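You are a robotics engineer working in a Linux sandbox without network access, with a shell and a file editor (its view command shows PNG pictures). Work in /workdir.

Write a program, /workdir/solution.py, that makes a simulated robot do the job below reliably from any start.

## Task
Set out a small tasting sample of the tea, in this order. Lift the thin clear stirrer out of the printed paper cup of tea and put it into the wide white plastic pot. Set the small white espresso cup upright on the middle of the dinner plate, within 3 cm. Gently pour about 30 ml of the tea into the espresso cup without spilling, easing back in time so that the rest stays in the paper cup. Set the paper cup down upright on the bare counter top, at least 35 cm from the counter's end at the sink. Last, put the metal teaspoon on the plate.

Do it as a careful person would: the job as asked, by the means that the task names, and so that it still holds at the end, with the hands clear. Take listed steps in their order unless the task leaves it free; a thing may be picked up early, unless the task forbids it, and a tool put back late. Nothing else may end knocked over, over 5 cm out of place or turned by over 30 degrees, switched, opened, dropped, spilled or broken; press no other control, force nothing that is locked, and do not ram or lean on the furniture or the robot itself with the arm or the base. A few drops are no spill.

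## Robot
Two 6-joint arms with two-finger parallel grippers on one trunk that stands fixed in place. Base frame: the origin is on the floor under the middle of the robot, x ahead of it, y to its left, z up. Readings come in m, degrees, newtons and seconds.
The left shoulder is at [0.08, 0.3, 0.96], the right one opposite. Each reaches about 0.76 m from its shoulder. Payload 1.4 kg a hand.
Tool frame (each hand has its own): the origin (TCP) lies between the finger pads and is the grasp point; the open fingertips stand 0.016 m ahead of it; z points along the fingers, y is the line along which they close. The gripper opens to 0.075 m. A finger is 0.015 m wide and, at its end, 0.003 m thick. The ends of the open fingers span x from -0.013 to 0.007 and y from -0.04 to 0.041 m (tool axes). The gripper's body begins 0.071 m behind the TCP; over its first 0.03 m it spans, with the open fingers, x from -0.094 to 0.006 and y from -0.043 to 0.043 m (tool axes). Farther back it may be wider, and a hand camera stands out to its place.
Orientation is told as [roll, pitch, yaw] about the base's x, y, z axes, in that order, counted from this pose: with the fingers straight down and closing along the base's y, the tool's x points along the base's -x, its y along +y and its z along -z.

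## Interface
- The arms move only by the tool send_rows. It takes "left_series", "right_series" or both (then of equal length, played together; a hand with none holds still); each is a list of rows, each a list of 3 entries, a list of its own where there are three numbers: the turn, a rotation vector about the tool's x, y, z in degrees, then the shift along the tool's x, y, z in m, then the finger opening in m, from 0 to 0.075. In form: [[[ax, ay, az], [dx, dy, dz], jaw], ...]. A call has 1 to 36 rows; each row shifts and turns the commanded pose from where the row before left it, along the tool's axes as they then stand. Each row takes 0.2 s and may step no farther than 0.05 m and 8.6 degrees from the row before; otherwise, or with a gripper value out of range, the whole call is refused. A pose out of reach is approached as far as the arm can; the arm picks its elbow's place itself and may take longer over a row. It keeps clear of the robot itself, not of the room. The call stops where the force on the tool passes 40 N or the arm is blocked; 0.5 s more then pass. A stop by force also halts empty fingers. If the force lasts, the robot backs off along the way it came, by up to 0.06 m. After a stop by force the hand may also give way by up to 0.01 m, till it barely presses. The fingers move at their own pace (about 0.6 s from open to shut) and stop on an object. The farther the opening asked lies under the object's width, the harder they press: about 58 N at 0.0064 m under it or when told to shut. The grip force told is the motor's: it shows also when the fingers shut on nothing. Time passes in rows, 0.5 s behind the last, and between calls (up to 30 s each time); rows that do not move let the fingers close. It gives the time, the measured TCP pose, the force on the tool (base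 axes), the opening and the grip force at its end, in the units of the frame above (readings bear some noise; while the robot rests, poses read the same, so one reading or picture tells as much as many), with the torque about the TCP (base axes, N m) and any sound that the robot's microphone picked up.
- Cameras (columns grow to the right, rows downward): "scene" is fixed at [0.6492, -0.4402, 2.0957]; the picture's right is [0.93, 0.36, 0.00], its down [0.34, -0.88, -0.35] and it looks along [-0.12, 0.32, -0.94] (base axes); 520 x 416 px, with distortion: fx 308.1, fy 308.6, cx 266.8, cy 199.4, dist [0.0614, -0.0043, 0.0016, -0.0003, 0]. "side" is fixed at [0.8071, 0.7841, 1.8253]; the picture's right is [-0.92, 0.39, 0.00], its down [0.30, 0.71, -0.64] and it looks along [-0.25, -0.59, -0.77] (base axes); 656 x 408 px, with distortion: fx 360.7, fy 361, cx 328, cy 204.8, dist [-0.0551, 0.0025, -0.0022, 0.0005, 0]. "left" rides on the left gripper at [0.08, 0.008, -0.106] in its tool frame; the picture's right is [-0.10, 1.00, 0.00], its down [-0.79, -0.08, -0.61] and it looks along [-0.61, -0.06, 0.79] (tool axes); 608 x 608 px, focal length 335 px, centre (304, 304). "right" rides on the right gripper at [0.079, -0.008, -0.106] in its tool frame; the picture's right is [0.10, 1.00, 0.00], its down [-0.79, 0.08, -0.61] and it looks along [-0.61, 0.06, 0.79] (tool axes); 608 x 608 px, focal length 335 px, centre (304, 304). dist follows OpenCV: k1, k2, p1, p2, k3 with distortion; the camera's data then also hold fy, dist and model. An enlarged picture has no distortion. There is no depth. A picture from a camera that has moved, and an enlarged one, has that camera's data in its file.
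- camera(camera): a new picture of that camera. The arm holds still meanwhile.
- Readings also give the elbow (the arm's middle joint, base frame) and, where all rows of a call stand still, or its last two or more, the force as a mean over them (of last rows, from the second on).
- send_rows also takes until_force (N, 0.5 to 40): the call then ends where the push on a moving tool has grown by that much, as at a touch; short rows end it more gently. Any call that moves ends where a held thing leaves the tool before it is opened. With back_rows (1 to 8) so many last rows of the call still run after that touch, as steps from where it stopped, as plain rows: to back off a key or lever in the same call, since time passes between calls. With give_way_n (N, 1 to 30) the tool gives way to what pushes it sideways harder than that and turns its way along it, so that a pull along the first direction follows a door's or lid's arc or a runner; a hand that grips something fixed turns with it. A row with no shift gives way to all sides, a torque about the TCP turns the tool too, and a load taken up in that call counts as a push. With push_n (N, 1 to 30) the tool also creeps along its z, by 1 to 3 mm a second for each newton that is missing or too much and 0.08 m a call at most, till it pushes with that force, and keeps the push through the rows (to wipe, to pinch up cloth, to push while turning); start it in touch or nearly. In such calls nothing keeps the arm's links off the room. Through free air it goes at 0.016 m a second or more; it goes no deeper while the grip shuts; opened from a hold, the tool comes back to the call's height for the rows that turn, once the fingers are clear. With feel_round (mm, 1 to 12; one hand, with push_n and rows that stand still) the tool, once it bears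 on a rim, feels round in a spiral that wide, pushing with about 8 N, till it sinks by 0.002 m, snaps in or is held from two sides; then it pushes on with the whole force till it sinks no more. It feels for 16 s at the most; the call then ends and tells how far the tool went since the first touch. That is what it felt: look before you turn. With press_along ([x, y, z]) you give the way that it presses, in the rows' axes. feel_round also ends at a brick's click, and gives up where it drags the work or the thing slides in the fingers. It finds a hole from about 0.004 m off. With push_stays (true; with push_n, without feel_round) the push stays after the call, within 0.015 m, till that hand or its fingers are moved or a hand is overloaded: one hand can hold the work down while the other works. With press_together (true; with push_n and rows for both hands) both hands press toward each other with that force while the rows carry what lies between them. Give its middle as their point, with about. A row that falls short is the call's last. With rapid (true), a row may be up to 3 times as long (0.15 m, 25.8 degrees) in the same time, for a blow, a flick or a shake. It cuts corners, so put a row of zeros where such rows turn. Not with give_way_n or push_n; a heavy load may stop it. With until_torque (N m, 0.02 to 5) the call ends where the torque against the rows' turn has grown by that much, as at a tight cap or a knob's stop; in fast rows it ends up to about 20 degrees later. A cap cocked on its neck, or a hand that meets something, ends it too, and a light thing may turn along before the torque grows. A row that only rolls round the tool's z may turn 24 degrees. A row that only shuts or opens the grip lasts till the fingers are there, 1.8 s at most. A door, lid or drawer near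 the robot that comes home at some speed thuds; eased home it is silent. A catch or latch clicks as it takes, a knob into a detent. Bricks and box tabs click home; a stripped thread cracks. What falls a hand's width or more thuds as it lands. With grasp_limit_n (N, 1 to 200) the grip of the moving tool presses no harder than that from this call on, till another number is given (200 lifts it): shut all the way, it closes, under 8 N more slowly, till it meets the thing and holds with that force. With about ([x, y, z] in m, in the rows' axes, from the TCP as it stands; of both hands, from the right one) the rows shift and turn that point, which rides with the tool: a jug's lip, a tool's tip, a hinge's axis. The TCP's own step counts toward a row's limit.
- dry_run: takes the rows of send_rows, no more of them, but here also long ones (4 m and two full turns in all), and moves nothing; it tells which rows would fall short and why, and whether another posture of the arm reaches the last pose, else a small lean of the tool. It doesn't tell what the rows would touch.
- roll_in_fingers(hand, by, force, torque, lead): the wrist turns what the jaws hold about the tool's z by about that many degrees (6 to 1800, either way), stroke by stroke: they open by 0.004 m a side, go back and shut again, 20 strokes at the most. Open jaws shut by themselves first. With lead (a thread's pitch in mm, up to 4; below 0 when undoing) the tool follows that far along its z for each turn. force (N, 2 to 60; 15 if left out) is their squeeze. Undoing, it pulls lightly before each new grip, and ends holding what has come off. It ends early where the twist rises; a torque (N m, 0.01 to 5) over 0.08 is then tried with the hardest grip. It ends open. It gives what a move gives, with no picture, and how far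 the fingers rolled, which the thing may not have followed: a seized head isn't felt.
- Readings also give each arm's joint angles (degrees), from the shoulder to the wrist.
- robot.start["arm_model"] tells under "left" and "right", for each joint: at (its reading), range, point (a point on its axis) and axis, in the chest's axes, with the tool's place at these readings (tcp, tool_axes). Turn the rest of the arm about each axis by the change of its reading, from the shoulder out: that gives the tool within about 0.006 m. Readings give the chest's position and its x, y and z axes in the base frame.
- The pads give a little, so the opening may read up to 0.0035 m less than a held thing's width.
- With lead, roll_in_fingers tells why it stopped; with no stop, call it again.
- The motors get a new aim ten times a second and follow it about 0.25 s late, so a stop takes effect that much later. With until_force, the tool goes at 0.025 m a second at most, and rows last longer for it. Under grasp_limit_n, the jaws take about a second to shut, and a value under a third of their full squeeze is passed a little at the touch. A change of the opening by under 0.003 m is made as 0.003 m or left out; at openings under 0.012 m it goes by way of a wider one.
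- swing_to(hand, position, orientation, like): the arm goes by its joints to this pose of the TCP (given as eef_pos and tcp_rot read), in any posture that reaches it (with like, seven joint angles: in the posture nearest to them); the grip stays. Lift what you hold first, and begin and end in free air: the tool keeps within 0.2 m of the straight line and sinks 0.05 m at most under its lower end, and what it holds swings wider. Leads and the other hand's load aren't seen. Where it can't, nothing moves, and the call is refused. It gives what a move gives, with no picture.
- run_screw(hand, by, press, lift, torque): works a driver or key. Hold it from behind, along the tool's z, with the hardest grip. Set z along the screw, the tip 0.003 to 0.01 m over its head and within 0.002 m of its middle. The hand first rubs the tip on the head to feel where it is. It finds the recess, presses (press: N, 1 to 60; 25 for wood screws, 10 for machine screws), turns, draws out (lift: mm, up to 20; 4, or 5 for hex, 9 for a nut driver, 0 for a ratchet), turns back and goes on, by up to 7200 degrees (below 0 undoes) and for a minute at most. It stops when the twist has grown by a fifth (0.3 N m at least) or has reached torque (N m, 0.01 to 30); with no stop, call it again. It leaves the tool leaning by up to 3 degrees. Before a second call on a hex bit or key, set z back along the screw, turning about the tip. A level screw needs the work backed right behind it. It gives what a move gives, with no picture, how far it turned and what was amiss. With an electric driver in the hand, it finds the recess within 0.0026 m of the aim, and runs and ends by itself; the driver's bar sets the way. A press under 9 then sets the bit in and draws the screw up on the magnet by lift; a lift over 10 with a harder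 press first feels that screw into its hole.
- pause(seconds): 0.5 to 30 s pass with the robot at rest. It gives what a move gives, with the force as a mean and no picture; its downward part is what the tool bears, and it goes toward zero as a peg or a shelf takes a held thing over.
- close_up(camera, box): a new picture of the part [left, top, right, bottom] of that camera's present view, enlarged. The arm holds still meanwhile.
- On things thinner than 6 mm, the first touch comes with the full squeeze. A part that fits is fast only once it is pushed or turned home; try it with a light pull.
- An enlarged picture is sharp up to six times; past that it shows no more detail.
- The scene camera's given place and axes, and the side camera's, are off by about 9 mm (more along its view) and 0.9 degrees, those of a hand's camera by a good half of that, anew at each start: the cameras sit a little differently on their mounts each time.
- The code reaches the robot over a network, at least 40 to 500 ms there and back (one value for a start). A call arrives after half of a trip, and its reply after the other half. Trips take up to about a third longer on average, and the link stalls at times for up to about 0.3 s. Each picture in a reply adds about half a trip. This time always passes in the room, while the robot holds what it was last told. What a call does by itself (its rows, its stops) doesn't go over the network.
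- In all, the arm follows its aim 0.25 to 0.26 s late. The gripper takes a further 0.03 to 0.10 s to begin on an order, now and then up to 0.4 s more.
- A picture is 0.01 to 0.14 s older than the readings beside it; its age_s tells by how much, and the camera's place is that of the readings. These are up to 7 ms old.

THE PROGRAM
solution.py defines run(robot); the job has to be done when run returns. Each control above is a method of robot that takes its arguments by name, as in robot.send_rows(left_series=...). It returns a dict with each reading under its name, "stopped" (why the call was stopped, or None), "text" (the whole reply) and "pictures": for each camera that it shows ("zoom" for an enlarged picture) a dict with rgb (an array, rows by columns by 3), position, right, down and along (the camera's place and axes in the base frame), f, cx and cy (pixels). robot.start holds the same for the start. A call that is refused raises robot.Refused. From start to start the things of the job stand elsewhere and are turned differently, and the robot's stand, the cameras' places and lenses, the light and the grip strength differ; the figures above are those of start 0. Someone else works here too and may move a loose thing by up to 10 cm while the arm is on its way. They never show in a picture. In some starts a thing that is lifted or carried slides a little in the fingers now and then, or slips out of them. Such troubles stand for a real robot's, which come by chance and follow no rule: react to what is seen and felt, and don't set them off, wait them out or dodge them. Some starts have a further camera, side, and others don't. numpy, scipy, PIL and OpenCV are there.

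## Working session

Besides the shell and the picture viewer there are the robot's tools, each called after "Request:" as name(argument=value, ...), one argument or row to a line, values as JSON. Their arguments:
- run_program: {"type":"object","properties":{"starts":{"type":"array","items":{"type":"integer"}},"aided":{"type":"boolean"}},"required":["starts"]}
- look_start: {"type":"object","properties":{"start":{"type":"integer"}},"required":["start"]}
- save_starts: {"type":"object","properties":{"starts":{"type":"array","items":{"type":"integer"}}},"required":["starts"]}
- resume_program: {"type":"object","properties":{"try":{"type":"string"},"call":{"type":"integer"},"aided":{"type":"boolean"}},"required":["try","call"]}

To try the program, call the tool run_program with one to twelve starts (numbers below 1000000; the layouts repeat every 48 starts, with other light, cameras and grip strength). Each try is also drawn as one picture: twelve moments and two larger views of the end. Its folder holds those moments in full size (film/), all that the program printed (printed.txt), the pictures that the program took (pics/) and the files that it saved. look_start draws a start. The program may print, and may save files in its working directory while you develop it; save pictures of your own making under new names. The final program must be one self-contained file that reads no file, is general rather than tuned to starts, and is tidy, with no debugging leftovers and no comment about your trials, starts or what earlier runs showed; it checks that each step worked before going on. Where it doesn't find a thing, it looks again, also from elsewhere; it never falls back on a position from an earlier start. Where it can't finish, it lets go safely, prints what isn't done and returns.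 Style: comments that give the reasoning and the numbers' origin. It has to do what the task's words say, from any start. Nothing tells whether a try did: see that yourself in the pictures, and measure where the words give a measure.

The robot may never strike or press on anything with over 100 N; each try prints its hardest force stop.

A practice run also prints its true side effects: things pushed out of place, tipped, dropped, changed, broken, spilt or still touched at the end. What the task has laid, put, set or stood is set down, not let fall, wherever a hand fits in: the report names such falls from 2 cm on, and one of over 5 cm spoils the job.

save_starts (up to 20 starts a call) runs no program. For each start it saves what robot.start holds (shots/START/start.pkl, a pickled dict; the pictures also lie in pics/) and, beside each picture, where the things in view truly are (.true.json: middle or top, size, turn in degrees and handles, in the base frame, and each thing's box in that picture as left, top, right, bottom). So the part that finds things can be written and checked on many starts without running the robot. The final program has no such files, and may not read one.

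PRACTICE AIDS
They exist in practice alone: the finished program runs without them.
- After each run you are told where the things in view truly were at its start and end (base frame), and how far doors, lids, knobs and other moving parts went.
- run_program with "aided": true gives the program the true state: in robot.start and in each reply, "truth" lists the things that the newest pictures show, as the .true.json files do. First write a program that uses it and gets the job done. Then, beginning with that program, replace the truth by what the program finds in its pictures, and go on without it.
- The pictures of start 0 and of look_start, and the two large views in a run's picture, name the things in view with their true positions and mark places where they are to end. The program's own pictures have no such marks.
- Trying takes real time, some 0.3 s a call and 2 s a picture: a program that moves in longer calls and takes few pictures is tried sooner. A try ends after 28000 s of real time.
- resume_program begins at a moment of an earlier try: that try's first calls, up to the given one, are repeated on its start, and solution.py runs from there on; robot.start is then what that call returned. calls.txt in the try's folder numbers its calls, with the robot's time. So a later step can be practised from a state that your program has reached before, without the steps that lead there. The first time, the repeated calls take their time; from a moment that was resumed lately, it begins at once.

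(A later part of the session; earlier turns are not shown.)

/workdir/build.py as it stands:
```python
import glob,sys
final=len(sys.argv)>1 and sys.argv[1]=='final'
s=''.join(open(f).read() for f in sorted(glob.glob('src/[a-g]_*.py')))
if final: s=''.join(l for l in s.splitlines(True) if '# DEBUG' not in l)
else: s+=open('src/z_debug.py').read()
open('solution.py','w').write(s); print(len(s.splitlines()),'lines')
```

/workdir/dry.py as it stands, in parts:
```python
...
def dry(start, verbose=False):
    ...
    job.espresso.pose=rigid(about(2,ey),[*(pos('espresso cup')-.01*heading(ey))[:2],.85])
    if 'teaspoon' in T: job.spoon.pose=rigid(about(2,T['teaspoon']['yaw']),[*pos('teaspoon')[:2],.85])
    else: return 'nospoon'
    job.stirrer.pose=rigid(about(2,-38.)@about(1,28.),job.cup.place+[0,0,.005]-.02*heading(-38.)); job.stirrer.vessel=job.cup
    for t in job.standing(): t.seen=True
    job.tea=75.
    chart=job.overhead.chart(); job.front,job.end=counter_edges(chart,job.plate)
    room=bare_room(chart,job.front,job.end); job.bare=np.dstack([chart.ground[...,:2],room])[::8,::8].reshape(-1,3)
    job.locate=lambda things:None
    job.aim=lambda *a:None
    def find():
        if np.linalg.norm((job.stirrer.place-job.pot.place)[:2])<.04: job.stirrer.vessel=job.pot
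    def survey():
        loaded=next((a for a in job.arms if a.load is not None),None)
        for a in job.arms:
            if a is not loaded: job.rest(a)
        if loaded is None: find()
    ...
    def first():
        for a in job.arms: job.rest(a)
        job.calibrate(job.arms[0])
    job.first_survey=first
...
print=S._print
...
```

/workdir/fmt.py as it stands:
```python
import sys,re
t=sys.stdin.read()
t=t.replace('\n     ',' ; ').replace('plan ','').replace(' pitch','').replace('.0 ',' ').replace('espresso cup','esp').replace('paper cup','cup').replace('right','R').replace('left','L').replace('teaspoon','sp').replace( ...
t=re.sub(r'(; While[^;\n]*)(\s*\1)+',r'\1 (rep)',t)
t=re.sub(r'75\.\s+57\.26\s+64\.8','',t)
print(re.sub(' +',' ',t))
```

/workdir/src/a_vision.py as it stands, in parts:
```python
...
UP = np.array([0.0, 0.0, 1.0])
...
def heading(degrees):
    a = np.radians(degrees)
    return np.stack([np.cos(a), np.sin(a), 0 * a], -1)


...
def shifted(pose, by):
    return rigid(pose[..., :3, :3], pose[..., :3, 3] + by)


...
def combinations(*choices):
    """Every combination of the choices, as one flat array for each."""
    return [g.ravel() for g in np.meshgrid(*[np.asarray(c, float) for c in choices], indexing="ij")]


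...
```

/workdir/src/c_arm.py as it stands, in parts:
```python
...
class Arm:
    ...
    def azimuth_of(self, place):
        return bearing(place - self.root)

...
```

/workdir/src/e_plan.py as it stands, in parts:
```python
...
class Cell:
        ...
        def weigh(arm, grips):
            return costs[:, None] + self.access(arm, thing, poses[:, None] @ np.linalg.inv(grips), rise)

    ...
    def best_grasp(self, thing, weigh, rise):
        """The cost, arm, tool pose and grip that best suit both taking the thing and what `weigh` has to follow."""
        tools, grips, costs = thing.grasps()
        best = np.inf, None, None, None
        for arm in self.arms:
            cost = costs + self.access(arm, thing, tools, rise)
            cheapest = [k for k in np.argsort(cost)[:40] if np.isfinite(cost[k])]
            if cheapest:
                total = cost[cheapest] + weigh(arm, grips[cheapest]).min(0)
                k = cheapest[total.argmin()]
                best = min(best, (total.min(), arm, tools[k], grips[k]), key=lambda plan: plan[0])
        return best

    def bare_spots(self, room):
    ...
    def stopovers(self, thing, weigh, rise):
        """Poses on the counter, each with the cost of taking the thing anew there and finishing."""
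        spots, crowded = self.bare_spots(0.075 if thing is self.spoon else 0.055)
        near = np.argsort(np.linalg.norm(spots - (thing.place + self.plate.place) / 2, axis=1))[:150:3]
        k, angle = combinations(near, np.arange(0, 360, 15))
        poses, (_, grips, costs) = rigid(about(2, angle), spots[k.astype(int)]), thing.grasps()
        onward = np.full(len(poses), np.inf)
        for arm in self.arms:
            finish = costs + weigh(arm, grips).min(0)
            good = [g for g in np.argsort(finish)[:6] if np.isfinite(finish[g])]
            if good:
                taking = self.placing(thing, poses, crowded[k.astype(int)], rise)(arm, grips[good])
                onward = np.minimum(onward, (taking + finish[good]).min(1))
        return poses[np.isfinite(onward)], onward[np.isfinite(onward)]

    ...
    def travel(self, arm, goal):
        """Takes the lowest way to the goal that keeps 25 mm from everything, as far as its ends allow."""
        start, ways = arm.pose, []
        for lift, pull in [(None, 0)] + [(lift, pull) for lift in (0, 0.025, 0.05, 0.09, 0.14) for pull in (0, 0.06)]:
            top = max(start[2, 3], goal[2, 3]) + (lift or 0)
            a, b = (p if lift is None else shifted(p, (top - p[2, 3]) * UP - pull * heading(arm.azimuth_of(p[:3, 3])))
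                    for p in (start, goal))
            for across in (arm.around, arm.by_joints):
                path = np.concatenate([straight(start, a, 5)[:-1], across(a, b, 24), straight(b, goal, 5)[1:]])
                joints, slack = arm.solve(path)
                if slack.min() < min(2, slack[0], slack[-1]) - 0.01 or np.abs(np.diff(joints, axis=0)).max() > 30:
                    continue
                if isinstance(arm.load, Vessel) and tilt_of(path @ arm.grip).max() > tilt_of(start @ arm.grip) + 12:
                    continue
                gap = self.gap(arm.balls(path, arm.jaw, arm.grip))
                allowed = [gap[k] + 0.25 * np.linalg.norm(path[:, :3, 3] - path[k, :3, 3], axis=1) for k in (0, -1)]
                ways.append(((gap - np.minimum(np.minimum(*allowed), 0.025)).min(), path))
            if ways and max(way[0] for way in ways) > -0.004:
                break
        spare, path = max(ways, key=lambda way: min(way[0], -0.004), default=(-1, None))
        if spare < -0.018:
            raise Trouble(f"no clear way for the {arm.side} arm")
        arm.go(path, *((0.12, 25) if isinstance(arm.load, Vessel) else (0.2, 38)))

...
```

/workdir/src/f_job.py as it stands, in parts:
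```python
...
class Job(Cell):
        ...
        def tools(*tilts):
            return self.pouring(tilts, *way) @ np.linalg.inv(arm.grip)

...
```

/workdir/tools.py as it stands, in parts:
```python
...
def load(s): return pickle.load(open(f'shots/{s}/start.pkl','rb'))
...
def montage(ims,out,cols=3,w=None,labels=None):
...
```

```bash
cd /workdir && python - <<'EOF'
s=open('src/e_plan.py').read()
old=s[s.index("        for lift, pull in [(None, 0)]"):s.index("            for across in")]
new='''        for lift, pull in zip(*combinations([0, 0.025, 0.05, 0.09, 0.14, 0.2, 0.28], [0, 0.06, 0.12])):
            top = min(start[2, 3], goal[2, 3]) + lift
            a, b = (shifted(p, max(top - p[2, 3], 0) * UP - pull * (top > p[2, 3]) * heading(arm.azimuth_of(p[:3, 3])))
                    for p in (start, goal))
'''
s=s.replace(old,new)
old=s[s.index("            cheapest = [k for k"):s.index("        return best\n")]
new='''            able = np.isfinite(cost)
            if able.any():
                distinct, which = np.unique(grips[able].round(6), axis=0, return_inverse=True)
                cost[able] += weigh(arm, distinct).min(0)[which.ravel()]
                k = cost.argmin()
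                best = min(best, (cost[k], arm, tools[k], grips[k]), key=lambda plan: plan[0])
'''
s=s.replace(old,new)
old=s[s.index("            finish = costs + weigh"):s.index("        return poses[np.isfinite(onward)]")]
print(old)
open('src/e_plan.py','w').write(s)
EOF
sed -i 's/^    job.locate=lambda things:None/    job.locate=lambda things:None\n    end=job.end; job.end=-9./; s/^        job.calibrate(job.arms\[0\])/        job.end=end; job.calibrate(job.arms[0])/' dry.py
python build.py; export OMP_NUM_THREADS=1 OPENBLAS_NUM_THREADS=1
(python dry.py 28 32 19 > dryA.txt 2>&1 & python dry.py 41 4 1 > dryB.txt 2>&1; wait); cat dryA.txt dryB.txt | python fmt.py
```

```text
            finish = costs + weigh(arm, grips).min(0)
            good = [g for g in np.argsort(finish)[:6] if np.isfinite(finish[g])]
            if good:
                taking = self.placing(thing, poses, crowded[k.astype(int)], rise)(arm, grips[good])
                onward = np.minimum(onward, (taking + finish[good]).min(1))

1666 lines
28 ok | sim 190 s, 72 calls, cpu 3 s ; st R 1.38 az -8 28 ; esp L 1.75 az -51 28 ; cup L 2.05 az -30 25 ; pour [ 270. -75. 1.53] ; sp R inf az 71 60 ; sp L 1.9 az -75 40.0
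32 ok | sim 165 s, 61 calls, cpu 2 s ; st R 1.18 az -23 28 ; esp L 1.61 az -61 28 ; cup L 2.13 az -38 25 ; pour [ 75. 75. 1.61] ; sp L 2.15 az -15 40.0
19 ok | sim 189 s, 72 calls, cpu 3 s ; st R 1.55 az -0 28 ; esp L 0.68 az 14 32 ; cup L 1.25 az -30 30 ; pour [ 270. -70. 1.19] ; sp R inf az 49 45 ; sp L 1.1 az -0 40.0
41 ok | sim 180 s, 71 calls, cpu 3 s ; st R 0.87 az -38 28 ; esp R 1.38 az 15 28 ; cup R 2.08 az -22 25 ; pour [ 277.5 -75. 1.53] ; sp R inf az -88 70 ; sp R 2.17 az 90 40.0
4 ok | sim 190 s, 72 calls, cpu 2 s ; st R 1.75 az 7 28 ; esp L 1.67 az -60 28 ; cup L 2.31 az -38 25 ; pour [ 75. 75. 1.44] ; sp R inf az 59 60 ; sp L 1.68 az -15 40.0
1 ok | sim 151 s, 60 calls, cpu 2 s ; st R 0.74 az -38 35 ; esp R 0.5 az 46 43 ; cup R 0.64 az -22 30 ; pour [ 285. -55. 0.56] ; sp R 0.64 az -28 45.0
```

Request:
run_program(
  starts=[1,3,4,9],
)

```text
start 1: the program ran to its end; ended at 64 s after 61 calls; force stops 0; side effects: none; picture: runs/008_start1/film.png
truly, at the start (base frame, m): drink stirrer middle [0.559, -0.505, 0.907], turned -92.0 degrees; deli pot middle [0.702, -0.611, 0.881], turned 152.0 degrees; espresso cup middle [0.454, -0.311, 0.878], turned -116.0 degrees; dinner plate middle [0.678, -0.253, 0.862], turned -90.0 degrees; paper cup middle [0.55, -0.498, 0.894], turned -90.0 degrees; cooled counter top top [0.71, 0.55, 0.85], turned -90.0 degrees; teaspoon middle [0.391, -0.509, 0.857], turned 152.0 degrees; ham pack middle [0.43, 0.15, 0.855], turned -90.0 degrees; cooled counter defrost button middle [0.322, -0.541, 0.678], slid to -0.0 (shut 0.0, open 0.004); cooled counter standby button middle [0.322, -0.541, 0.663], slid to -0.0 (shut 0.0, open 0.004); mince portion middle [0.66, 0.27, 0.889], turned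 56.0 degrees; mince portion middle [0.66, 0.37, 0.889], turned 67.0 degrees; mince portion middle [0.66, 0.47, 0.889], turned -174.0 degrees; prep board middle [0.71, 0.37, 0.859], turned -88.0 degrees; mince portion middle [0.76, 0.37, 0.889], turned -101.0 degrees; mince portion middle [0.76, 0.47, 0.889], turned 175.0 degrees
truly, at the end (base frame, m): drink stirrer middle [0.559, -0.505, 0.907], turned -92.0 degrees; deli pot middle [0.702, -0.611, 0.881], turned 152.0 degrees; espresso cup middle [0.454, -0.311, 0.878], turned -116.0 degrees; dinner plate middle [0.678, -0.253, 0.862], turned -90.0 degrees; paper cup middle [0.55, -0.498, 0.894], turned -90.0 degrees; cooled counter top top [0.71, 0.55, 0.85], turned -90.0 degrees; teaspoon middle [0.391, -0.509, 0.857], turned 152.0 degrees
truly, parts that move: cooled counter defrost button slides from 0 (shut) to 4 (open) mm: -0 at the start, -0 to -0 on the way, -0 at the end; cooled counter standby button slides from 0 (shut) to 4 (open) mm: -0 at the start, -0 to -0 on the way, -0 at the end
[ WARN:0@52.664] global loadsave.cpp:1063 imwrite_ Unsupported depth image for selected encoder is fallbacked to CV_8U.
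While trying to put the stirrer into the pot: neither arm can reach the stirrer and take it on.
While trying to put the stirrer into the pot: neither arm can reach the stirrer and take it on.
While trying to put the stirrer into the pot: neither arm can reach the stirrer and take it on.
While trying to put the stirrer into the pot: neither arm can reach the stirrer and take it on.
While trying to put the stirrer into the pot: neither arm can reach the stirrer and take it on.
Giving up: five attempts to put the stirrer into the pot have failed.
Not done: put the stirrer into the pot.
Not done: set the espresso cup on the plate.
Not done: set the paper cup down.
Not done: put the teaspoon on the plate.

start 3: the program ran to its end; ended at 317 s after 197 calls; force stops 0; side effects: none; picture: runs/008_start3/film.png
truly, at the start (base frame, m): drink stirrer middle [0.559, -0.505, 0.907], turned -92.0 degrees; deli pot middle [0.708, -0.618, 0.881], turned 76.0 degrees; espresso cup middle [0.42, -0.306, 0.878], turned -171.0 degrees; dinner plate middle [0.702, -0.194, 0.862], turned 156.0 degrees; paper cup middle [0.55, -0.498, 0.894], turned -90.0 degrees; cooled counter top top [0.71, 0.55, 0.85], turned -90.0 degrees; teaspoon middle [0.534, -0.588, 0.857], turned 2.0 degrees; ham pack middle [0.43, 0.15, 0.855], turned -90.0 degrees; cooled counter defrost button middle [0.322, -0.541, 0.678], slid to -0.0 (shut 0.0, open 0.004); cooled counter standby button middle [0.322, -0.541, 0.663], slid to -0.0 (shut 0.0, open 0.004); mince portion middle [0.66, 0.27, 0.889], turned 56.0 degrees; mince portion middle [0.66, 0.37, 0.889], turned 67.0 degrees; mince portion middle [0.66, 0.47, 0.889], turned -174.0 degrees; prep board middle [0.71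, 0.37, 0.859], turned -88.0 degrees; mince portion middle [0.76, 0.37, 0.889], turned -101.0 degrees; mince portion middle [0.76, 0.47, 0.889], turned 175.0 degrees
truly, at the end (base frame, m): drink stirrer middle [0.71, -0.604, 0.891], turned -3.0 degrees; deli pot middle [0.707, -0.618, 0.881], turned 75.0 degrees; espresso cup middle [0.691, -0.198, 0.883], turned -161.0 degrees; dinner plate middle [0.702, -0.194, 0.862], turned 156.0 degrees; paper cup middle [0.524, -0.058, 0.894], turned -41.0 degrees; cooled counter top top [0.71, 0.55, 0.85], turned -90.0 degrees; teaspoon middle [0.534, -0.588, 0.857], turned 2.0 degrees
truly, parts that move: cooled counter defrost button slides from 0 (shut) to 4 (open) mm: -0 at the start, -0 to -0 on the way, -0 at the end; cooled counter standby button slides from 0 (shut) to 4 (open) mm: -0 at the start, -0 to -0 on the way, -0 at the end; burger press ram slides from 0 (shut) to 97 (open) mm: -0 at the start, -0 to -0 on the way, -0 at the end; burger press lever turns from 0 (shut) to 92 (open) degrees: -0 at the start, -0 to -0 on the way, -0 at the end
[ WARN:0@53.083] global loadsave.cpp:1063 imwrite_ Unsupported depth image for selected encoder is fallbacked to CV_8U.
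While trying to put the stirrer into the pot: the fingers have missed the stirrer.
While trying to put the stirrer into the pot: the fingers have missed the stirrer.
Giving up: five attempts to put the stirrer into the pot have failed.
Not done: put the stirrer into the pot.
Not done: put the teaspoon on the plate.

start 4: the program ran to its end; ended at 357 s after 185 calls; force stops 0; side effects: none; picture: runs/008_start4/film.png
truly, at the start (base frame, m): drink stirrer middle [0.659, -0.105, 0.907], turned -92.0 degrees; deli pot middle [0.785, -0.22, 0.881], turned 73.0 degrees; espresso cup middle [0.469, 0.066, 0.878], turned 108.0 degrees; dinner plate middle [0.769, 0.191, 0.862], turned 104.0 degrees; paper cup middle [0.65, -0.098, 0.894], turned -90.0 degrees; cooled counter top top [0.81, 0.95, 0.85], turned -90.0 degrees; teaspoon middle [0.441, -0.24, 0.857], turned 59.0 degrees; cooled counter defrost button middle [0.422, -0.141, 0.678], slid to -0.0 (shut 0.0, open 0.004); cooled counter standby button middle [0.422, -0.141, 0.663], slid to -0.0 (shut 0.0, open 0.004); ham pack middle [0.53, 0.55, 0.855], turned -90.0 degrees; deep steel pan middle [0.692, -0.518, 0.94], turned -1.0 degrees
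truly, at the end (base frame, m): drink stirrer middle [0.775, -0.235, 0.891], turned 176.0 degrees; deli pot middle [0.785, -0.221, 0.881], turned 71.0 degrees; espresso cup middle [0.759, 0.201, 0.883], turned 161.0 degrees; dinner plate middle [0.769, 0.191, 0.862], turned 104.0 degrees; paper cup middle [0.655, 0.368, 0.894], turned 22.0 degrees; cooled counter top top [0.81, 0.95, 0.85], turned -90.0 degrees; teaspoon middle [0.717, 0.155, 0.87], turned 160.0 degrees; ham pack middle [0.53, 0.55, 0.855], turned -90.0 degrees
truly, parts that move: cooled counter defrost button slides from 0 (shut) to 4 (open) mm: -0 at the start, -0 to -0 on the way, -0 at the end; cooled counter standby button slides from 0 (shut) to 4 (open) mm: -0 at the start, -0 to -0 on the way, -0 at the end; burger press ram slides from 0 (shut) to 97 (open) mm: -0 at the start, -0 to -0 on the way, -0 at the end; burger press lever turns from 0 (shut) to 92 (open) degrees: -0 at the start, -0 to -0 on the way, -0 at the end
[ WARN:0@59.632] global loadsave.cpp:1063 imwrite_ Unsupported depth image for selected encoder is fallbacked to CV_8U.
While trying to put the teaspoon on the plate: the teaspoon is no longer where it was.
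While trying to put the teaspoon on the plate: the teaspoon cannot be set down as it is held.
All done; the sample reads 62 ml.

start 9: the program ran to its end; ended at 38 s after 46 calls; force stops 0; side effects: none; picture: runs/008_start9/film.png
truly, at the start (base frame, m): drink stirrer middle [0.559, -0.455, 0.907], turned -92.0 degrees; deli pot middle [0.735, -0.478, 0.881], turned 175.0 degrees; espresso cup middle [0.403, -0.206, 0.878], turned -171.0 degrees; dinner plate middle [0.63, -0.185, 0.862], turned -67.0 degrees; paper cup middle [0.55, -0.448, 0.894], turned -90.0 degrees; cooled counter top top [0.71, 0.6, 0.85], turned -90.0 degrees; teaspoon middle [0.55, -0.566, 0.857], turned -118.0 degrees; ham pack middle [0.43, 0.2, 0.855], turned -90.0 degrees; cooled counter defrost button middle [0.322, -0.491, 0.678], slid to -0.0 (shut 0.0, open 0.004); mince portion middle [0.66, 0.32, 0.889], turned 56.0 degrees; cooled counter standby button middle [0.322, -0.491, 0.663], slid to -0.0 (shut 0.0, open 0.004); mince portion middle [0.66, 0.42, 0.889], turned 67.0 degrees; prep board middle [0.71, 0.42, 0.859], turned -88.0 degrees; mince portion middle [0.66, 0.52, 0.889], turned -174.0 degrees; mince portion middle [0.76, 0.42, 0.889], turned -101.0 degrees; mince portion middle [0.76, 0.52, 0.889], turned 175.0 degrees
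truly, at the end (base frame, m): drink stirrer middle [0.559, -0.455, 0.907], turned -92.0 degrees; deli pot middle [0.735, -0.478, 0.881], turned 175.0 degrees; espresso cup middle [0.403, -0.206, 0.878], turned -171.0 degrees; dinner plate middle [0.63, -0.185, 0.862], turned -67.0 degrees; paper cup middle [0.55, -0.448, 0.894], turned -90.0 degrees; cooled counter top top [0.71, 0.6, 0.85], turned -90.0 degrees; teaspoon middle [0.55, -0.566, 0.857], turned -118.0 degrees
truly, parts that move: cooled counter defrost button slides from 0 (shut) to 4 (open) mm: -0 at the start, -0 to -0 on the way, -0 at the end; cooled counter standby button slides from 0 (shut) to 4 (open) mm: -0 at the start, -0 to -0 on the way, -0 at the end
Giving up: the dinner plate is nowhere to be seen.
[ WARN:0@93.833] global loadsave.cpp:1063 imwrite_ Unsupported depth image for selected encoder is fallbacked to CV_8U.
  return _methods._mean(a, axis=axis, dtype=dtype,
  ret = um.true_divide(
Not done: put the stirrer into the pot.
Not done: set the espresso cup on the plate.
Not done: pour the sample.
Not done: put the teaspoon on the plate.
```

```bash
cd /workdir; head -50 runs/008_start1/trace.txt | cut -c1-170; echo; head -30 runs/008_start9/trace.txt | cut -c1-170; ls runs/008_start1 | head -30; ls runs/008_start1/pics | head
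```

```text
0 t=1.9 r 5 [ 0.1873 -0.6205  0.9639] [1.3, 0.6, -0.3] F [-0.6, -0.3, -1.6] w 0.0749 0.1 
1 t=5.1 r 12 [ 0.1738 -0.6086  1.075 ] [0.4, -23.8, -69.5] F [1.3, -2.5, 1.6] w 0.0749 0.0 
2 t=6.9 l 5 [0.3862 0.2974 0.9638] [-0.4, 1.2, -0.6] F [-0.6, -0.3, -2.8] w 0.0749 0.1 
3 t=10.5 l 13 [0.174  0.6085 1.0757] [0.3, -24.0, 69.9] F [1.3, -2.9, -4.6] w 0.0749 0.0 
  4 peak dinner plate 0.89 [ 0.6575 -0.2514  0.85  ] 0.0
  5 examine dinner plate 1.0 [ 0.6577 -0.2525  0.85  ] 0.0
  7 examine dinner plate 1.0 [ 0.6578 -0.2525  0.85  ] 0.0
  8 peak plastic pot 0.84 [ 0.685  -0.6105  0.85  ] 0.0
  9 examine plastic pot 0.93 [ 0.6795 -0.6112  0.85  ] 0.0
  10 peak paper cup 0.79 [ 0.4346 -0.2884  0.85  ] 0.0
  11 examine paper cup 0.34 [ 0.4367 -0.2967  0.85  ] 0.0
  11 peak paper cup 0.77 [ 0.5326 -0.4962  0.85  ] 0.0
  12 examine paper cup 0.78 [ 0.5287 -0.4982  0.85  ] 0.0
  13 peak espresso cup 0.84 [ 0.4423 -0.3001  0.85  ] 0.0
  14 examine espresso cup 0.98 [ 0.4378 -0.301   0.85  ] -0.0
  19 peak teaspoon 0.56 [ 0.373  -0.5104  0.85  ] 156.0
  20 examine teaspoon 0.6 [ 0.3716 -0.509   0.85  ] 154.0
  21 stirrer in paper cup 0.74 lean 110.0 32.0
  21 stirrer in plastic pot 0.49 lean 145.0 29.0
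  map tea 74.1 sample 81.7 handle -116.0 front/end 0.290 -0.697 real 64
22 t=30.6 r 11 [ 0.4119 -0.3793  1.0981] [0.0, -41.6, -12.6] F [0.9, -1.7, -0.1] w 0.0749 0.2 
  23 sight dinner plate 0.99 offset [-21.5   1.4  -0. ] twist [ 0.1  1.  -3.5]
While trying to put the stirrer into the pot: neither arm can reach the stirrer and take it on.
24 t=34.7 r 11 [ 0.1724 -0.6093  1.0814] [1.5, -26.4, -73.2] F [0.5, 0.4, -0.1] w 0.0749 0.1 
  25 examine dinner plate 1.0 [ 0.6578 -0.2525  0.85  ] 0.0
  26 examine plastic pot 0.95 [ 0.6796 -0.6111  0.85  ] 0.0
  27 examine paper cup 0.81 [ 0.5287 -0.4983  0.85  ] 0.0
  28 examine espresso cup 0.99 [ 0.4379 -0.301   0.85  ] -116.0
  29 examine teaspoon 0.64 [ 0.3687 -0.5092  0.85  ] 154.0
  30 stirrer in paper cup 0.74 lean 110.0 32.0
  30 stirrer in plastic pot 0.49 lean 147.0 29.0
  map tea 74.1 sample 56.0 handle -116.0 front/end 0.290 -0.697 real 96
While trying to put the stirrer into the pot: neither arm can reach the stirrer and take it on.
  31 examine dinner plate 1.0 [ 0.6578 -0.2525  0.85  ] 0.0
  32 examine plastic pot 0.95 [ 0.6796 -0.6111  0.85  ] 0.0
  33 examine paper cup 0.82 [ 0.5287 -0.4983  0.85  ] 0.0
  34 examine espresso cup 0.99 [ 0.4379 -0.301   0.85  ] -116.0
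  35 examine teaspoon 0.7 [ 0.3705 -0.5094  0.85  ] 153.0
  36 stirrer in paper cup 0.74 lean 110.0 32.0
  36 stirrer in plastic pot 0.48 lean 147.0 29.0
  map tea 74.1 sample 59.8 handle -116.0 front/end 0.290 -0.697 real 111
While trying to put the stirrer into the pot: neither arm can reach the stirrer and take it on.
  37 examine dinner plate 1.0 [ 0.6578 -0.2525  0.85  ] 0.0
  38 examine plastic pot 0.95 [ 0.6796 -0.6111  0.85  ] 0.0
  39 examine paper cup 0.82 [ 0.5287 -0.4983  0.85  ] 0.0
  40 examine espresso cup 0.99 [ 0.4379 -0.301   0.85  ] -116.0
  41 examine teaspoon 0.66 [ 0.3716 -0.5099  0.85  ] 153.0
  42 stirrer in paper cup 0.74 lean 110.0 32.0
  42 stirrer in plastic pot 0.48 lean 147.0 29.0
  map tea 74.1 sample 56.0 handle -116.0 front/end 0.290 -0.697 real 125

0 t=1.9 r 5 [ 0.2144 -0.6104  0.9625] [0.7, 1.1, -0.2] F [1.3, 0.4, -2.6] w 0.075 0.2 
1 t=5.2 r 12 [ 0.1738 -0.6094  1.0745] [0.1, -23.9, -69.6] F [-0.6, 2.4, -3.8] w 0.075 0.0 
2 t=6.9 l 5 [0.3871 0.3014 0.9637] [0.4, 0.7, -0.3] F [0.3, -0.3, -3.0] w 0.075 0.2 
3 t=10.4 l 13 [0.1728 0.6116 1.0721] [0.2, -24.0, 69.5] F [1.0, 0.2, -0.2] w 0.075 0.0 
  4 peak dinner plate 0.84 [ 0.6355 -0.208   0.85  ] 0.0
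  5 examine dinner plate 0.52 [ 0.6325 -0.2067  0.85  ] 0.0
  5 peak dinner plate 0.47 [ 0.606  -0.2031  0.85  ] 0.0
  6 examine dinner plate 0.33 [ 0.6202 -0.2052  0.85  ] -0.0
  6 peak dinner plate 0.43 [ 0.665  -0.2031  0.85  ] 0.0
  7 examine dinner plate 0.27 [ 0.6493 -0.2076  0.85  ] -0.0
  7 peak dinner plate 0.42 [0.4042 0.1857 0.85  ] 0.0
  8 examine dinner plate 0.25 [0.4079 0.1763 0.85  ] 0.0
  8 peak dinner plate 0.42 [ 0.6183 -0.2326  0.85  ] 0.0
  9 examine dinner plate 0.32 [ 0.6331 -0.2188  0.85  ] 0.0
  9 peak dinner plate 0.41 [ 0.6232 -0.1785  0.85  ] 0.0
  10 examine dinner plate 0.29 [ 0.6338 -0.1942  0.85  ] 0.0
  12 peak dinner plate 0.9 [ 0.6345 -0.2095  0.85  ] 0.0
  13 examine dinner plate 0.47 [ 0.6324 -0.2092  0.85  ] 0.0
  13 peak dinner plate 0.45 [ 0.605  -0.2036  0.85  ] 0.0
  14 examine dinner plate 0.33 [ 0.6205 -0.2049  0.85  ] -0.0
  14 peak dinner plate 0.42 [ 0.6306 -0.18    0.85  ] 0.0
  15 examine dinner plate 0.32 [ 0.6332 -0.1947  0.85  ] -0.0
  15 peak dinner plate 0.41 [ 0.6641 -0.2056  0.85  ] 0.0
  16 examine dinner plate 0.25 [ 0.649  -0.2076  0.85  ] -0.0
  16 peak dinner plate 0.4 [0.4081 0.1744 0.85  ] 0.0
  17 examine dinner plate 0.25 [0.408  0.1752 0.85  ] 0.0
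  17 peak dinner plate 0.36 [ 0.6503 -0.2351  0.85  ] 0.0
  18 examine dinner plate 0.32 [ 0.6359 -0.2187  0.85  ] 0.0
Giving up: the dinner plate is nowhere to be seen.
  19 peak dinner plate 0.84 [ 0.6355 -0.208   0.85  ] 0.0
calls.txt
chart_019.png
dbg_005_examine_dinner.jpg
dbg_007_examine_dinner.jpg
dbg_009_examine_plastic.jpg
dbg_011_examine_paper.jpg
dbg_012_examine_paper.jpg
dbg_014_examine_espresso.jpg
dbg_020_examine_teaspoon.jpg
dbg_021_stirrer_paper.jpg
dbg_021_stirrer_plastic.jpg
dbg_023_sight_dinner.jpg
dbg_025_examine_dinner.jpg
dbg_026_examine_plastic.jpg
dbg_027_examine_paper.jpg
dbg_028_examine_espresso.jpg
dbg_029_examine_teaspoon.jpg
dbg_030_stirrer_paper.jpg
dbg_030_stirrer_plastic.jpg
dbg_031_examine_dinner.jpg
dbg_032_examine_plastic.jpg
dbg_033_examine_paper.jpg
dbg_034_examine_espresso.jpg
dbg_035_examine_teaspoon.jpg
dbg_036_stirrer_paper.jpg
dbg_036_stirrer_plastic.jpg
dbg_037_examine_dinner.jpg
dbg_038_examine_plastic.jpg
dbg_039_examine_paper.jpg
dbg_040_examine_espresso.jpg
000_left.json
000_left.png
000_right.json
000_right.png
000_scene.json
000_scene.png
000_side.json
000_side.png
007_scene.json
007_scene.png
```

```bash
cd /workdir && cat > lg.py <<'EOF'
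"""access to the logs of dev runs"""
import pickle, cv2, numpy as np, glob
def log(run):
    L=pickle.load(open(f'runs/{run}/log.pkl','rb')); return L
def pic(L,n):
    p=dict(next(iter(L[n][2]['pictures'].values()))); p['rgb']=cv2.imdecode(p['rgb'],1); return p
EOF
cat > t.py <<'EOF'
import tools,lg,cv2
L=lg.log('008_start1'); r='runs/008_start1/'
ims=[lg.pic(L,9)['rgb'][:,:,::-1],r+'dbg_021_stirrer_plastic.jpg',lg.pic(L,12)['rgb'][:,:,::-1],r+'dbg_021_stirrer_paper.jpg',lg.pic(L,14)['rgb'][:,:,::-1],r+'dbg_020_examine_teaspoon.jpg']
tools.montage(ims,'pics/m.jpg',cols=3,w=620)
EOF
rm -f pics/m.jpg; python t.py
```

```text
(no output)
```

View /workdir/pics/m.jpg

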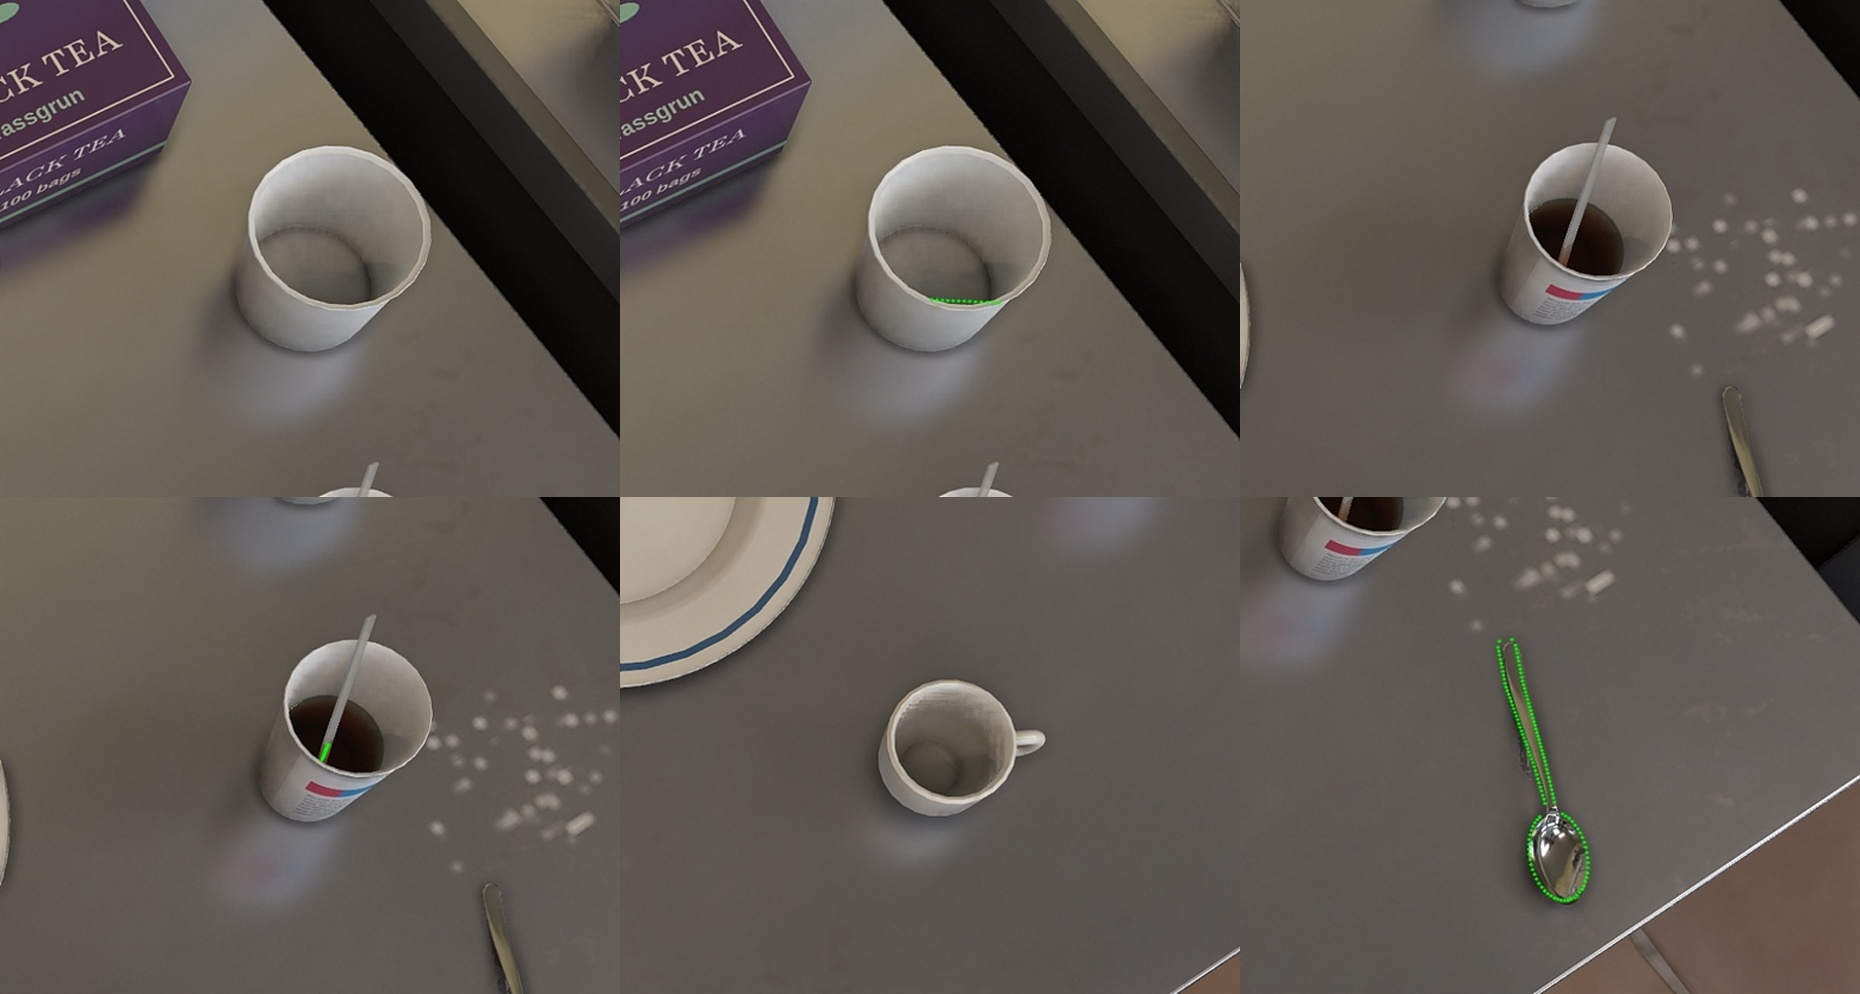

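```bash
cd /workdir && grep -v "^[0-9]* t=" runs/008_start4/trace.txt | cut -c1-150 | grep -v "examine dinner\|examine plastic"; grep real runs/008_start3/trace.txt | tail -1
```

```text
  4 peak dinner plate 0.86 [0.7775 0.1996 0.85  ] 0.0
  8 peak plastic pot 0.91 [ 0.7863 -0.211   0.85  ] 0.0
  10 peak paper cup 0.87 [ 0.7801 -0.2047  0.85  ] 0.0
  10 peak paper cup 0.84 [ 0.6592 -0.0883  0.85  ] 0.0
  11 examine paper cup 0.9 [ 0.6545 -0.0892  0.85  ] -0.0
  12 peak espresso cup 0.93 [ 0.7824 -0.2047  0.85  ] 0.0
  12 peak espresso cup 0.86 [ 0.6548 -0.089   0.85  ] 0.0
  12 peak espresso cup 0.8 [0.4846 0.0646 0.85  ] 0.0
  13 examine espresso cup 0.95 [0.4791 0.0671 0.85  ] 0.0
  20 peak teaspoon 0.65 [ 0.4448 -0.2295  0.85  ] 60.0
  21 examine teaspoon 0.58 [ 0.4458 -0.2278  0.85  ] 58.0
  22 stirrer in paper cup 0.65 lean -40.0 32.0
  22 stirrer in plastic pot -0.0 lean 113.0 51.0
  map tea 56.4 sample 52.6 handle 108.0 front/end 0.420 -0.290 real 73
  24 sight dinner plate 0.84 offset [ 4.4 11.4  3.5] twist [ 2.5 -0.5 -0.3]
  plan stirrer right 1.63 az -10.0 pitch 28.0
  26 sight paper cup 0.88 offset [ 1.1 11.2  6. ] twist [ 2.  -1.  -0.2]
  28 sight paper cup 0.91 offset [ 0.1 13.6  5.3] twist [ 1.8 -1.  -0.3]
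  31 sight paper cup 0.88 offset [-0.6 13.8  5.4] twist [ 1.8 -1.  -0.2]
  36 sight plastic pot 0.81 offset [-3.1 12.9  5.9] twist [ 1.4 -1.3 -0.1]
  48 examine paper cup 0.24 [ 0.6391 -0.1012  0.85  ] -0.0
  49 examine espresso cup 0.97 [0.4791 0.0672 0.85  ] 108.0
  50 examine teaspoon 0.59 [ 0.4448 -0.2292  0.85  ] 58.0
  51 peak paper cup 0.85 [ 0.6409 -0.1112  0.85  ] 0.0
  52 examine paper cup 0.78 [ 0.6401 -0.1112  0.85  ] -0.0
  53 stirrer in paper cup -0.07 lean -89.0 31.0
  53 stirrer in plastic pot 0.54 lean -95.0 50.0
  map tea 55.9 sample 71.4 handle 108.0 front/end 0.420 -0.290 real 238
  plan espresso cup left 1.79 az -60.0 pitch 28.0
  57 sight dinner plate 0.95 offset [18.2  5.7 -7.5] twist [0.4 3.3 3.1]
  59 sight espresso cup 0.87 offset [13.4  2.1 -8. ] twist [1.3 2.1 1.4]
  61 sight espresso cup 0.91 offset [14.6  2.4 -9.7] twist [0.9 2.1 1.6]
  63 sight espresso cup 0.88 offset [13.7  5.5 -9.7] twist [0.8 1.4 1.8]
  67 grip espresso cup 0.38 [-1.4  1.6  8.4] [-0.3 -4.7  0.3]
  69 grip espresso cup 0.75 [-0.3  3.6  0.2] [-0.5  1.6  0.6]
  69 sight dinner plate 0.81 offset [ 19.4   1.4 -12. ] twist [0.2 3.  2.9]
  71 grip espresso cup 0.81 [ 0.3 -0.2 -0.8] [-0. -0. -0.]
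  71 sight dinner plate 0.82 offset [ 20.    1.9 -12.4] twist [0.2 3.2 3. ]
  81 examine paper cup 0.77 [ 0.6402 -0.1112  0.85  ] -0.0
  82 examine espresso cup 0.82 [0.7756 0.2051 0.855 ] 162.0
  83 examine teaspoon 0.58 [ 0.4457 -0.2279  0.85  ] 58.0
  84 stirrer in paper cup -0.07 lean -88.0 32.0
  84 stirrer in plastic pot 0.51 lean -94.0 50.0
  map tea 56.4 sample 76.3 handle 160.0 front/end 0.420 -0.290 real 388
  86 sight paper cup 0.84 offset [ 17.9   7.8 -12.7] twist [0.1 3.9 3.6]
  88 sight paper cup 0.89 offset [ 17.    9.6 -13.9] twist [0.1 3.7 3.4]
  91 sight paper cup 0.83 offset [ 16.6   9.3 -15.3] twist [0.3 3.4 3. ]
  95 grip paper cup 0.45 [-4.6  2.5  4.3] [ 0.1  0.9 -0.3]
  97 grip paper cup 0.75 [ 2.6  1.8 -2.7] [-0.2 -0.4 -0.1]
  108 examine paper cup 0.95 [0.6637 0.376  0.85  ] 8.0
  109 examine espresso cup 0.82 [0.7756 0.2051 0.855 ] 160.0
  110 examine teaspoon 0.59 [ 0.445 -0.229  0.85 ] 58.0
  111 stirrer in paper cup 0.4 lean -120.0 23.0
  111 stirrer in plastic pot 0.5 lean -95.0 50.0
  map tea 71.7 sample 61.9 handle 162.0 front/end 0.420 -0.290 real 520
  plan teaspoon left 2.34 az -92.0 pitch 40.0
  113 sight teaspoon 0.7 offset [ 6.3 19.1 -8.7] twist [0.6 3.2 2.7]
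  115 sight teaspoon 0.26 offset [ -1.4  39.1 -17. ] twist [0.8 3.4 2.5]
While trying to put the teaspoon on the plate: the teaspoon is no longer where it was.
  120 examine paper cup 0.95 [0.6636 0.3759 0.85  ] 8.0
  121 examine espresso cup 0.81 [0.7756 0.2051 0.855 ] 162.0
  122 examine teaspoon 0.59 [ 0.4458 -0.2278  0.85  ] 58.0
  123 stirrer in paper cup 0.4 lean -74.0 23.0
  123 stirrer in plastic pot 0.51 lean -94.0 50.0
  map tea 71.7 sample 61.9 handle 162.0 front/end 0.420 -0.290 real 578
  plan teaspoon left 2.34 az -92.0 pitch 40.0
  125 sight teaspoon 0.68 offset [  7.1  15.1 -10.6] twist [0.4 3.  2.1]
  127 sight teaspoon 0.79 offset [  4.5  17.9 -14.3] twist [0.3 3.2 1.7]
While trying to put the teaspoon on the plate: the teaspoon cannot be set down as it is held.
  136 examine espresso cup 0.83 [0.7756 0.2051 0.855 ] 162.0
  map tea 71.7 sample 61.9 handle 162.0 front/end 0.420 -0.290 real 642
  152 examine paper cup 0.94 [0.6636 0.3759 0.85  ] 8.0
  153 examine espresso cup 0.81 [0.7756 0.2051 0.855 ] 162.0
  154 examine teaspoon 0.65 [0.5758 0.0312 0.85  ] 138.0
  155 stirrer in paper cup 0.4 lean -117.0 23.0
  155 stirrer in plastic pot 0.5 lean -94.0 50.0
  map tea 71.2 sample 61.9 handle 162.0 front/end 0.420 -0.290 real 742
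  plan teaspoon left 1.2 az -42.0 pitch 40.0
  157 sight teaspoon 0.6 offset [  8.7   9.7 -10.8] twist [-0.2  3.1  2.8]
  159 sight teaspoon 0.72 offset [ 6.8 14.2 -9.9] twist [0.  3.2 2.9]
  169 sight dinner plate 0.87 offset [ 15.5   3.1 -10.2] twist [0.5 3.1 3. ]
  171 sight dinner plate 0.88 offset [ 18.3   4.1 -12.7] twist [0.5 2.9 2.9]
  181 examine paper cup 0.94 [0.6637 0.3759 0.85  ] 8.0
  182 examine espresso cup 0.81 [0.7756 0.2051 0.855 ] 162.0
  183 examine teaspoon 0.55 [0.7257 0.1653 0.855 ] 155.0
  184 stirrer in paper cup 0.4 lean -113.0 23.0
  184 stirrer in plastic pot 0.51 lean -94.0 50.0
  map tea 71.7 sample 61.9 handle 162.0 front/end 0.420 -0.290 real 920
All done; the sample reads 62 ml.
  map tea 69.7 sample 55.1 handle -162.0 front/end 0.333 -0.702 real 779
```

View /workdir/runs/008_start4/film.png

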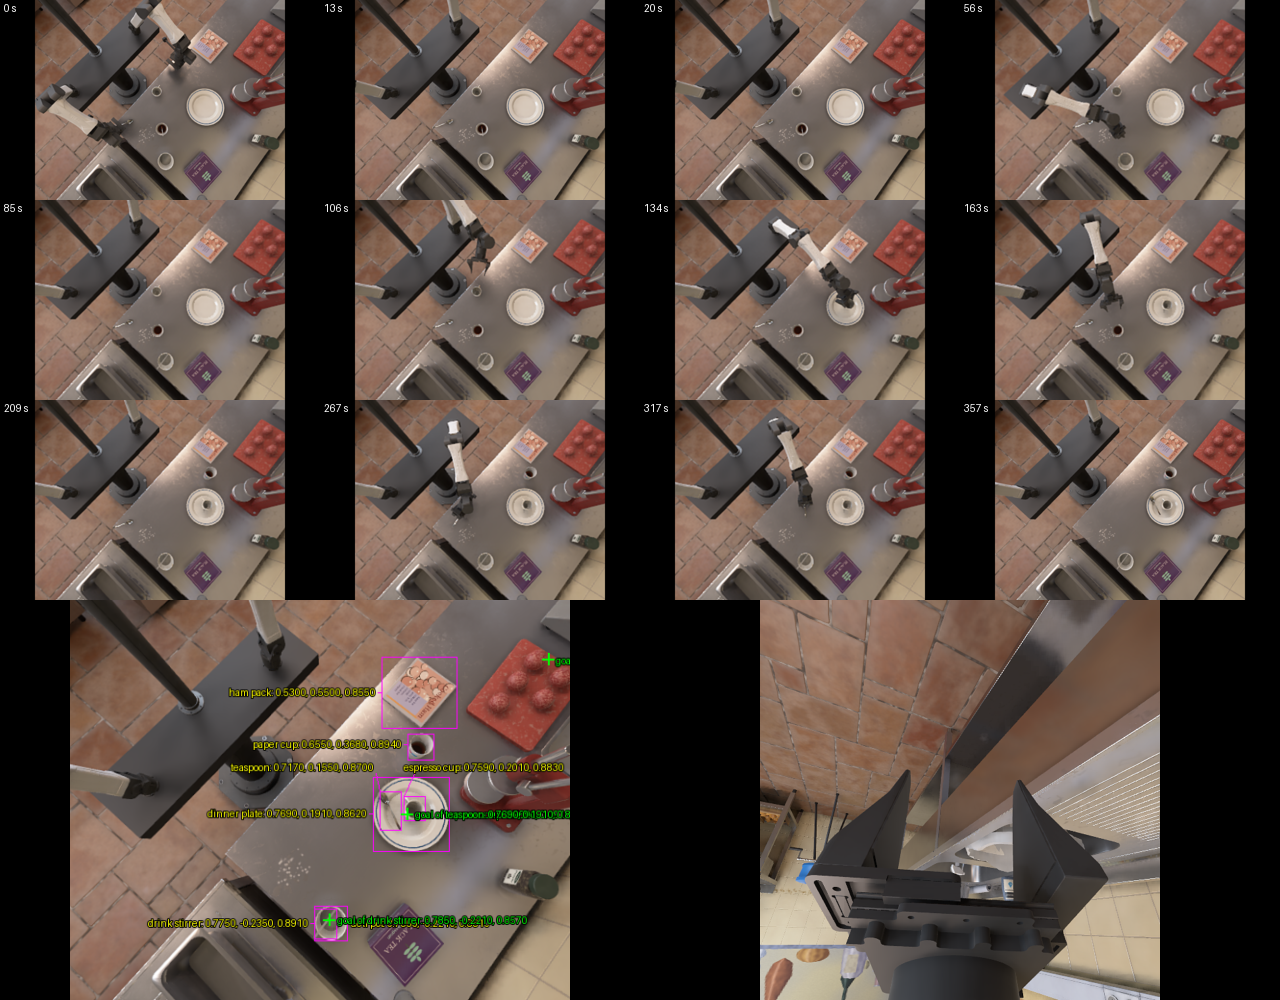

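```bash
cd /workdir && sed -n '/^25 t/,/^45 t/p' runs/008_start4/trace.txt | cut -c1-150; cat > t.py <<'EOF'
import tools,lg,cv2
L=lg.log('008_start4'); r='runs/008_start4/'
def c(n): return lg.pic(L,n)['rgb'][108:308,135:385,::-1]
ims=[c(11),c(52),c(108),c(13),c(82),c(47)]+[r+'dbg_0%d_sight_%s.jpg'%a for a in ((28,'paper'),(31,'paper'),(36,'plastic'))]
tools.montage(ims,'pics/m.jpg',cols=3,w=600)
EOF
rm -f pics/m.jpg; python t.py
```

```text
25 t=42.1 r 8 [ 0.5894 -0.0986  1.0096] [2.5, -61.0, -9.4] F [-5.2, -3.9, -1.3] w 0.0303 0.1 
  26 sight paper cup 0.88 offset [ 1.1 11.2  6. ] twist [ 2.  -1.  -0.2]
27 t=45.2 r 6 [ 0.6278 -0.1036  0.982 ] [2.8, -60.9, -10.6] F [-6.7, -1.5, -0.4] w 0.0303 0.3 
  28 sight paper cup 0.91 offset [ 0.1 13.6  5.3] twist [ 1.8 -1.  -0.3]
29 t=48.0 r 3 [ 0.6339 -0.1036  0.979 ] [2.2, -61.1, -10.3] F [-10.4, -3.8, -1.4] w 0.0303 0.0 
30 t=50.5 r 7 [ 0.6806 -0.1106  0.9559] [3.0, -61.7, -11.3] F [-6.6, -2.2, -1.0] w 0.0303 0.1 
  31 sight paper cup 0.88 offset [-0.6 13.8  5.4] twist [ 1.8 -1.  -0.2]
32 t=53.1 r 3 [ 0.6817 -0.1128  0.9496] [2.2, -61.0, -10.0] F [-12.4, -4.3, -1.9] w 0.0303 0.1 
33 t=56.1 r 1 [ 0.683  -0.1115  0.9524] [3.1, -61.4, -10.8] F [-4.2, -2.2, -0.1] w 0.0 53.5 
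34 t=59.3 r 11 [ 0.6827 -0.1116  1.0583] [3.7, -61.9, -11.3] F [-6.8, -2.7, -2.2] w 0.0 52.8 
35 t=63.0 r 13 [ 0.6692 -0.235   1.0256] [77.4, -44.9, -89.7] F [-1.4, -0.6, -0.6] w 0.0 52.8 
  36 sight plastic pot 0.81 offset [-3.1 12.9  5.9] twist [ 1.4 -1.3 -0.1]
37 t=66.2 r 6 [ 0.7836 -0.27    1.0183] [77.1, -44.2, -89.6] F [-14.5, 0.3, -0.8] w 0.0 52.8 
38 t=67.8 r 3 [ 0.7844 -0.2738  1.0165] [76.8, -44.4, -89.6] F [-1.5, -0.1, 0.3] w 0.0 53.1 
39 t=69.4 r 3 [ 0.784  -0.2748  1.011 ] [76.0, -44.7, -88.7] F [-1.6, 0.2, 1.6] w 0.0 53.1 
40 t=72.2 r 9 [ 0.7847 -0.2734  0.948 ] [76.9, -44.6, -89.3] F [-1.3, 0.6, 1.7] w 0.0 52.6 
41 t=73.8 r 3 [ 0.7837 -0.2739  0.9376] [76.3, -44.3, -89.1] F [-5.4, 0.1, 3.6] w 0.0 53.0 
42 t=75.2 r 1 [ 0.7837 -0.2734  0.9373] [76.3, -44.3, -89.0] F [-1.5, 0.4, 2.4] w 0.03 0.1 
43 t=77.6 r 7 [ 0.7367 -0.259   0.957 ] [74.2, -44.5, -87.4] F [8.2, 0.2, -1.1] w 0.03 0.1 
44 t=79.4 r 4 [ 0.728  -0.2573  0.9883] [73.0, -44.6, -86.5] F [-2.9, -0.9, -1.6] w 0.03 0.0 
45 t=85.1 r 23 [ 0.1755 -0.6117  1.077 ] [1.9, -23.3, -70.3] F [0.1, 0.5, -2.2] w 0.0749 0.0 
```

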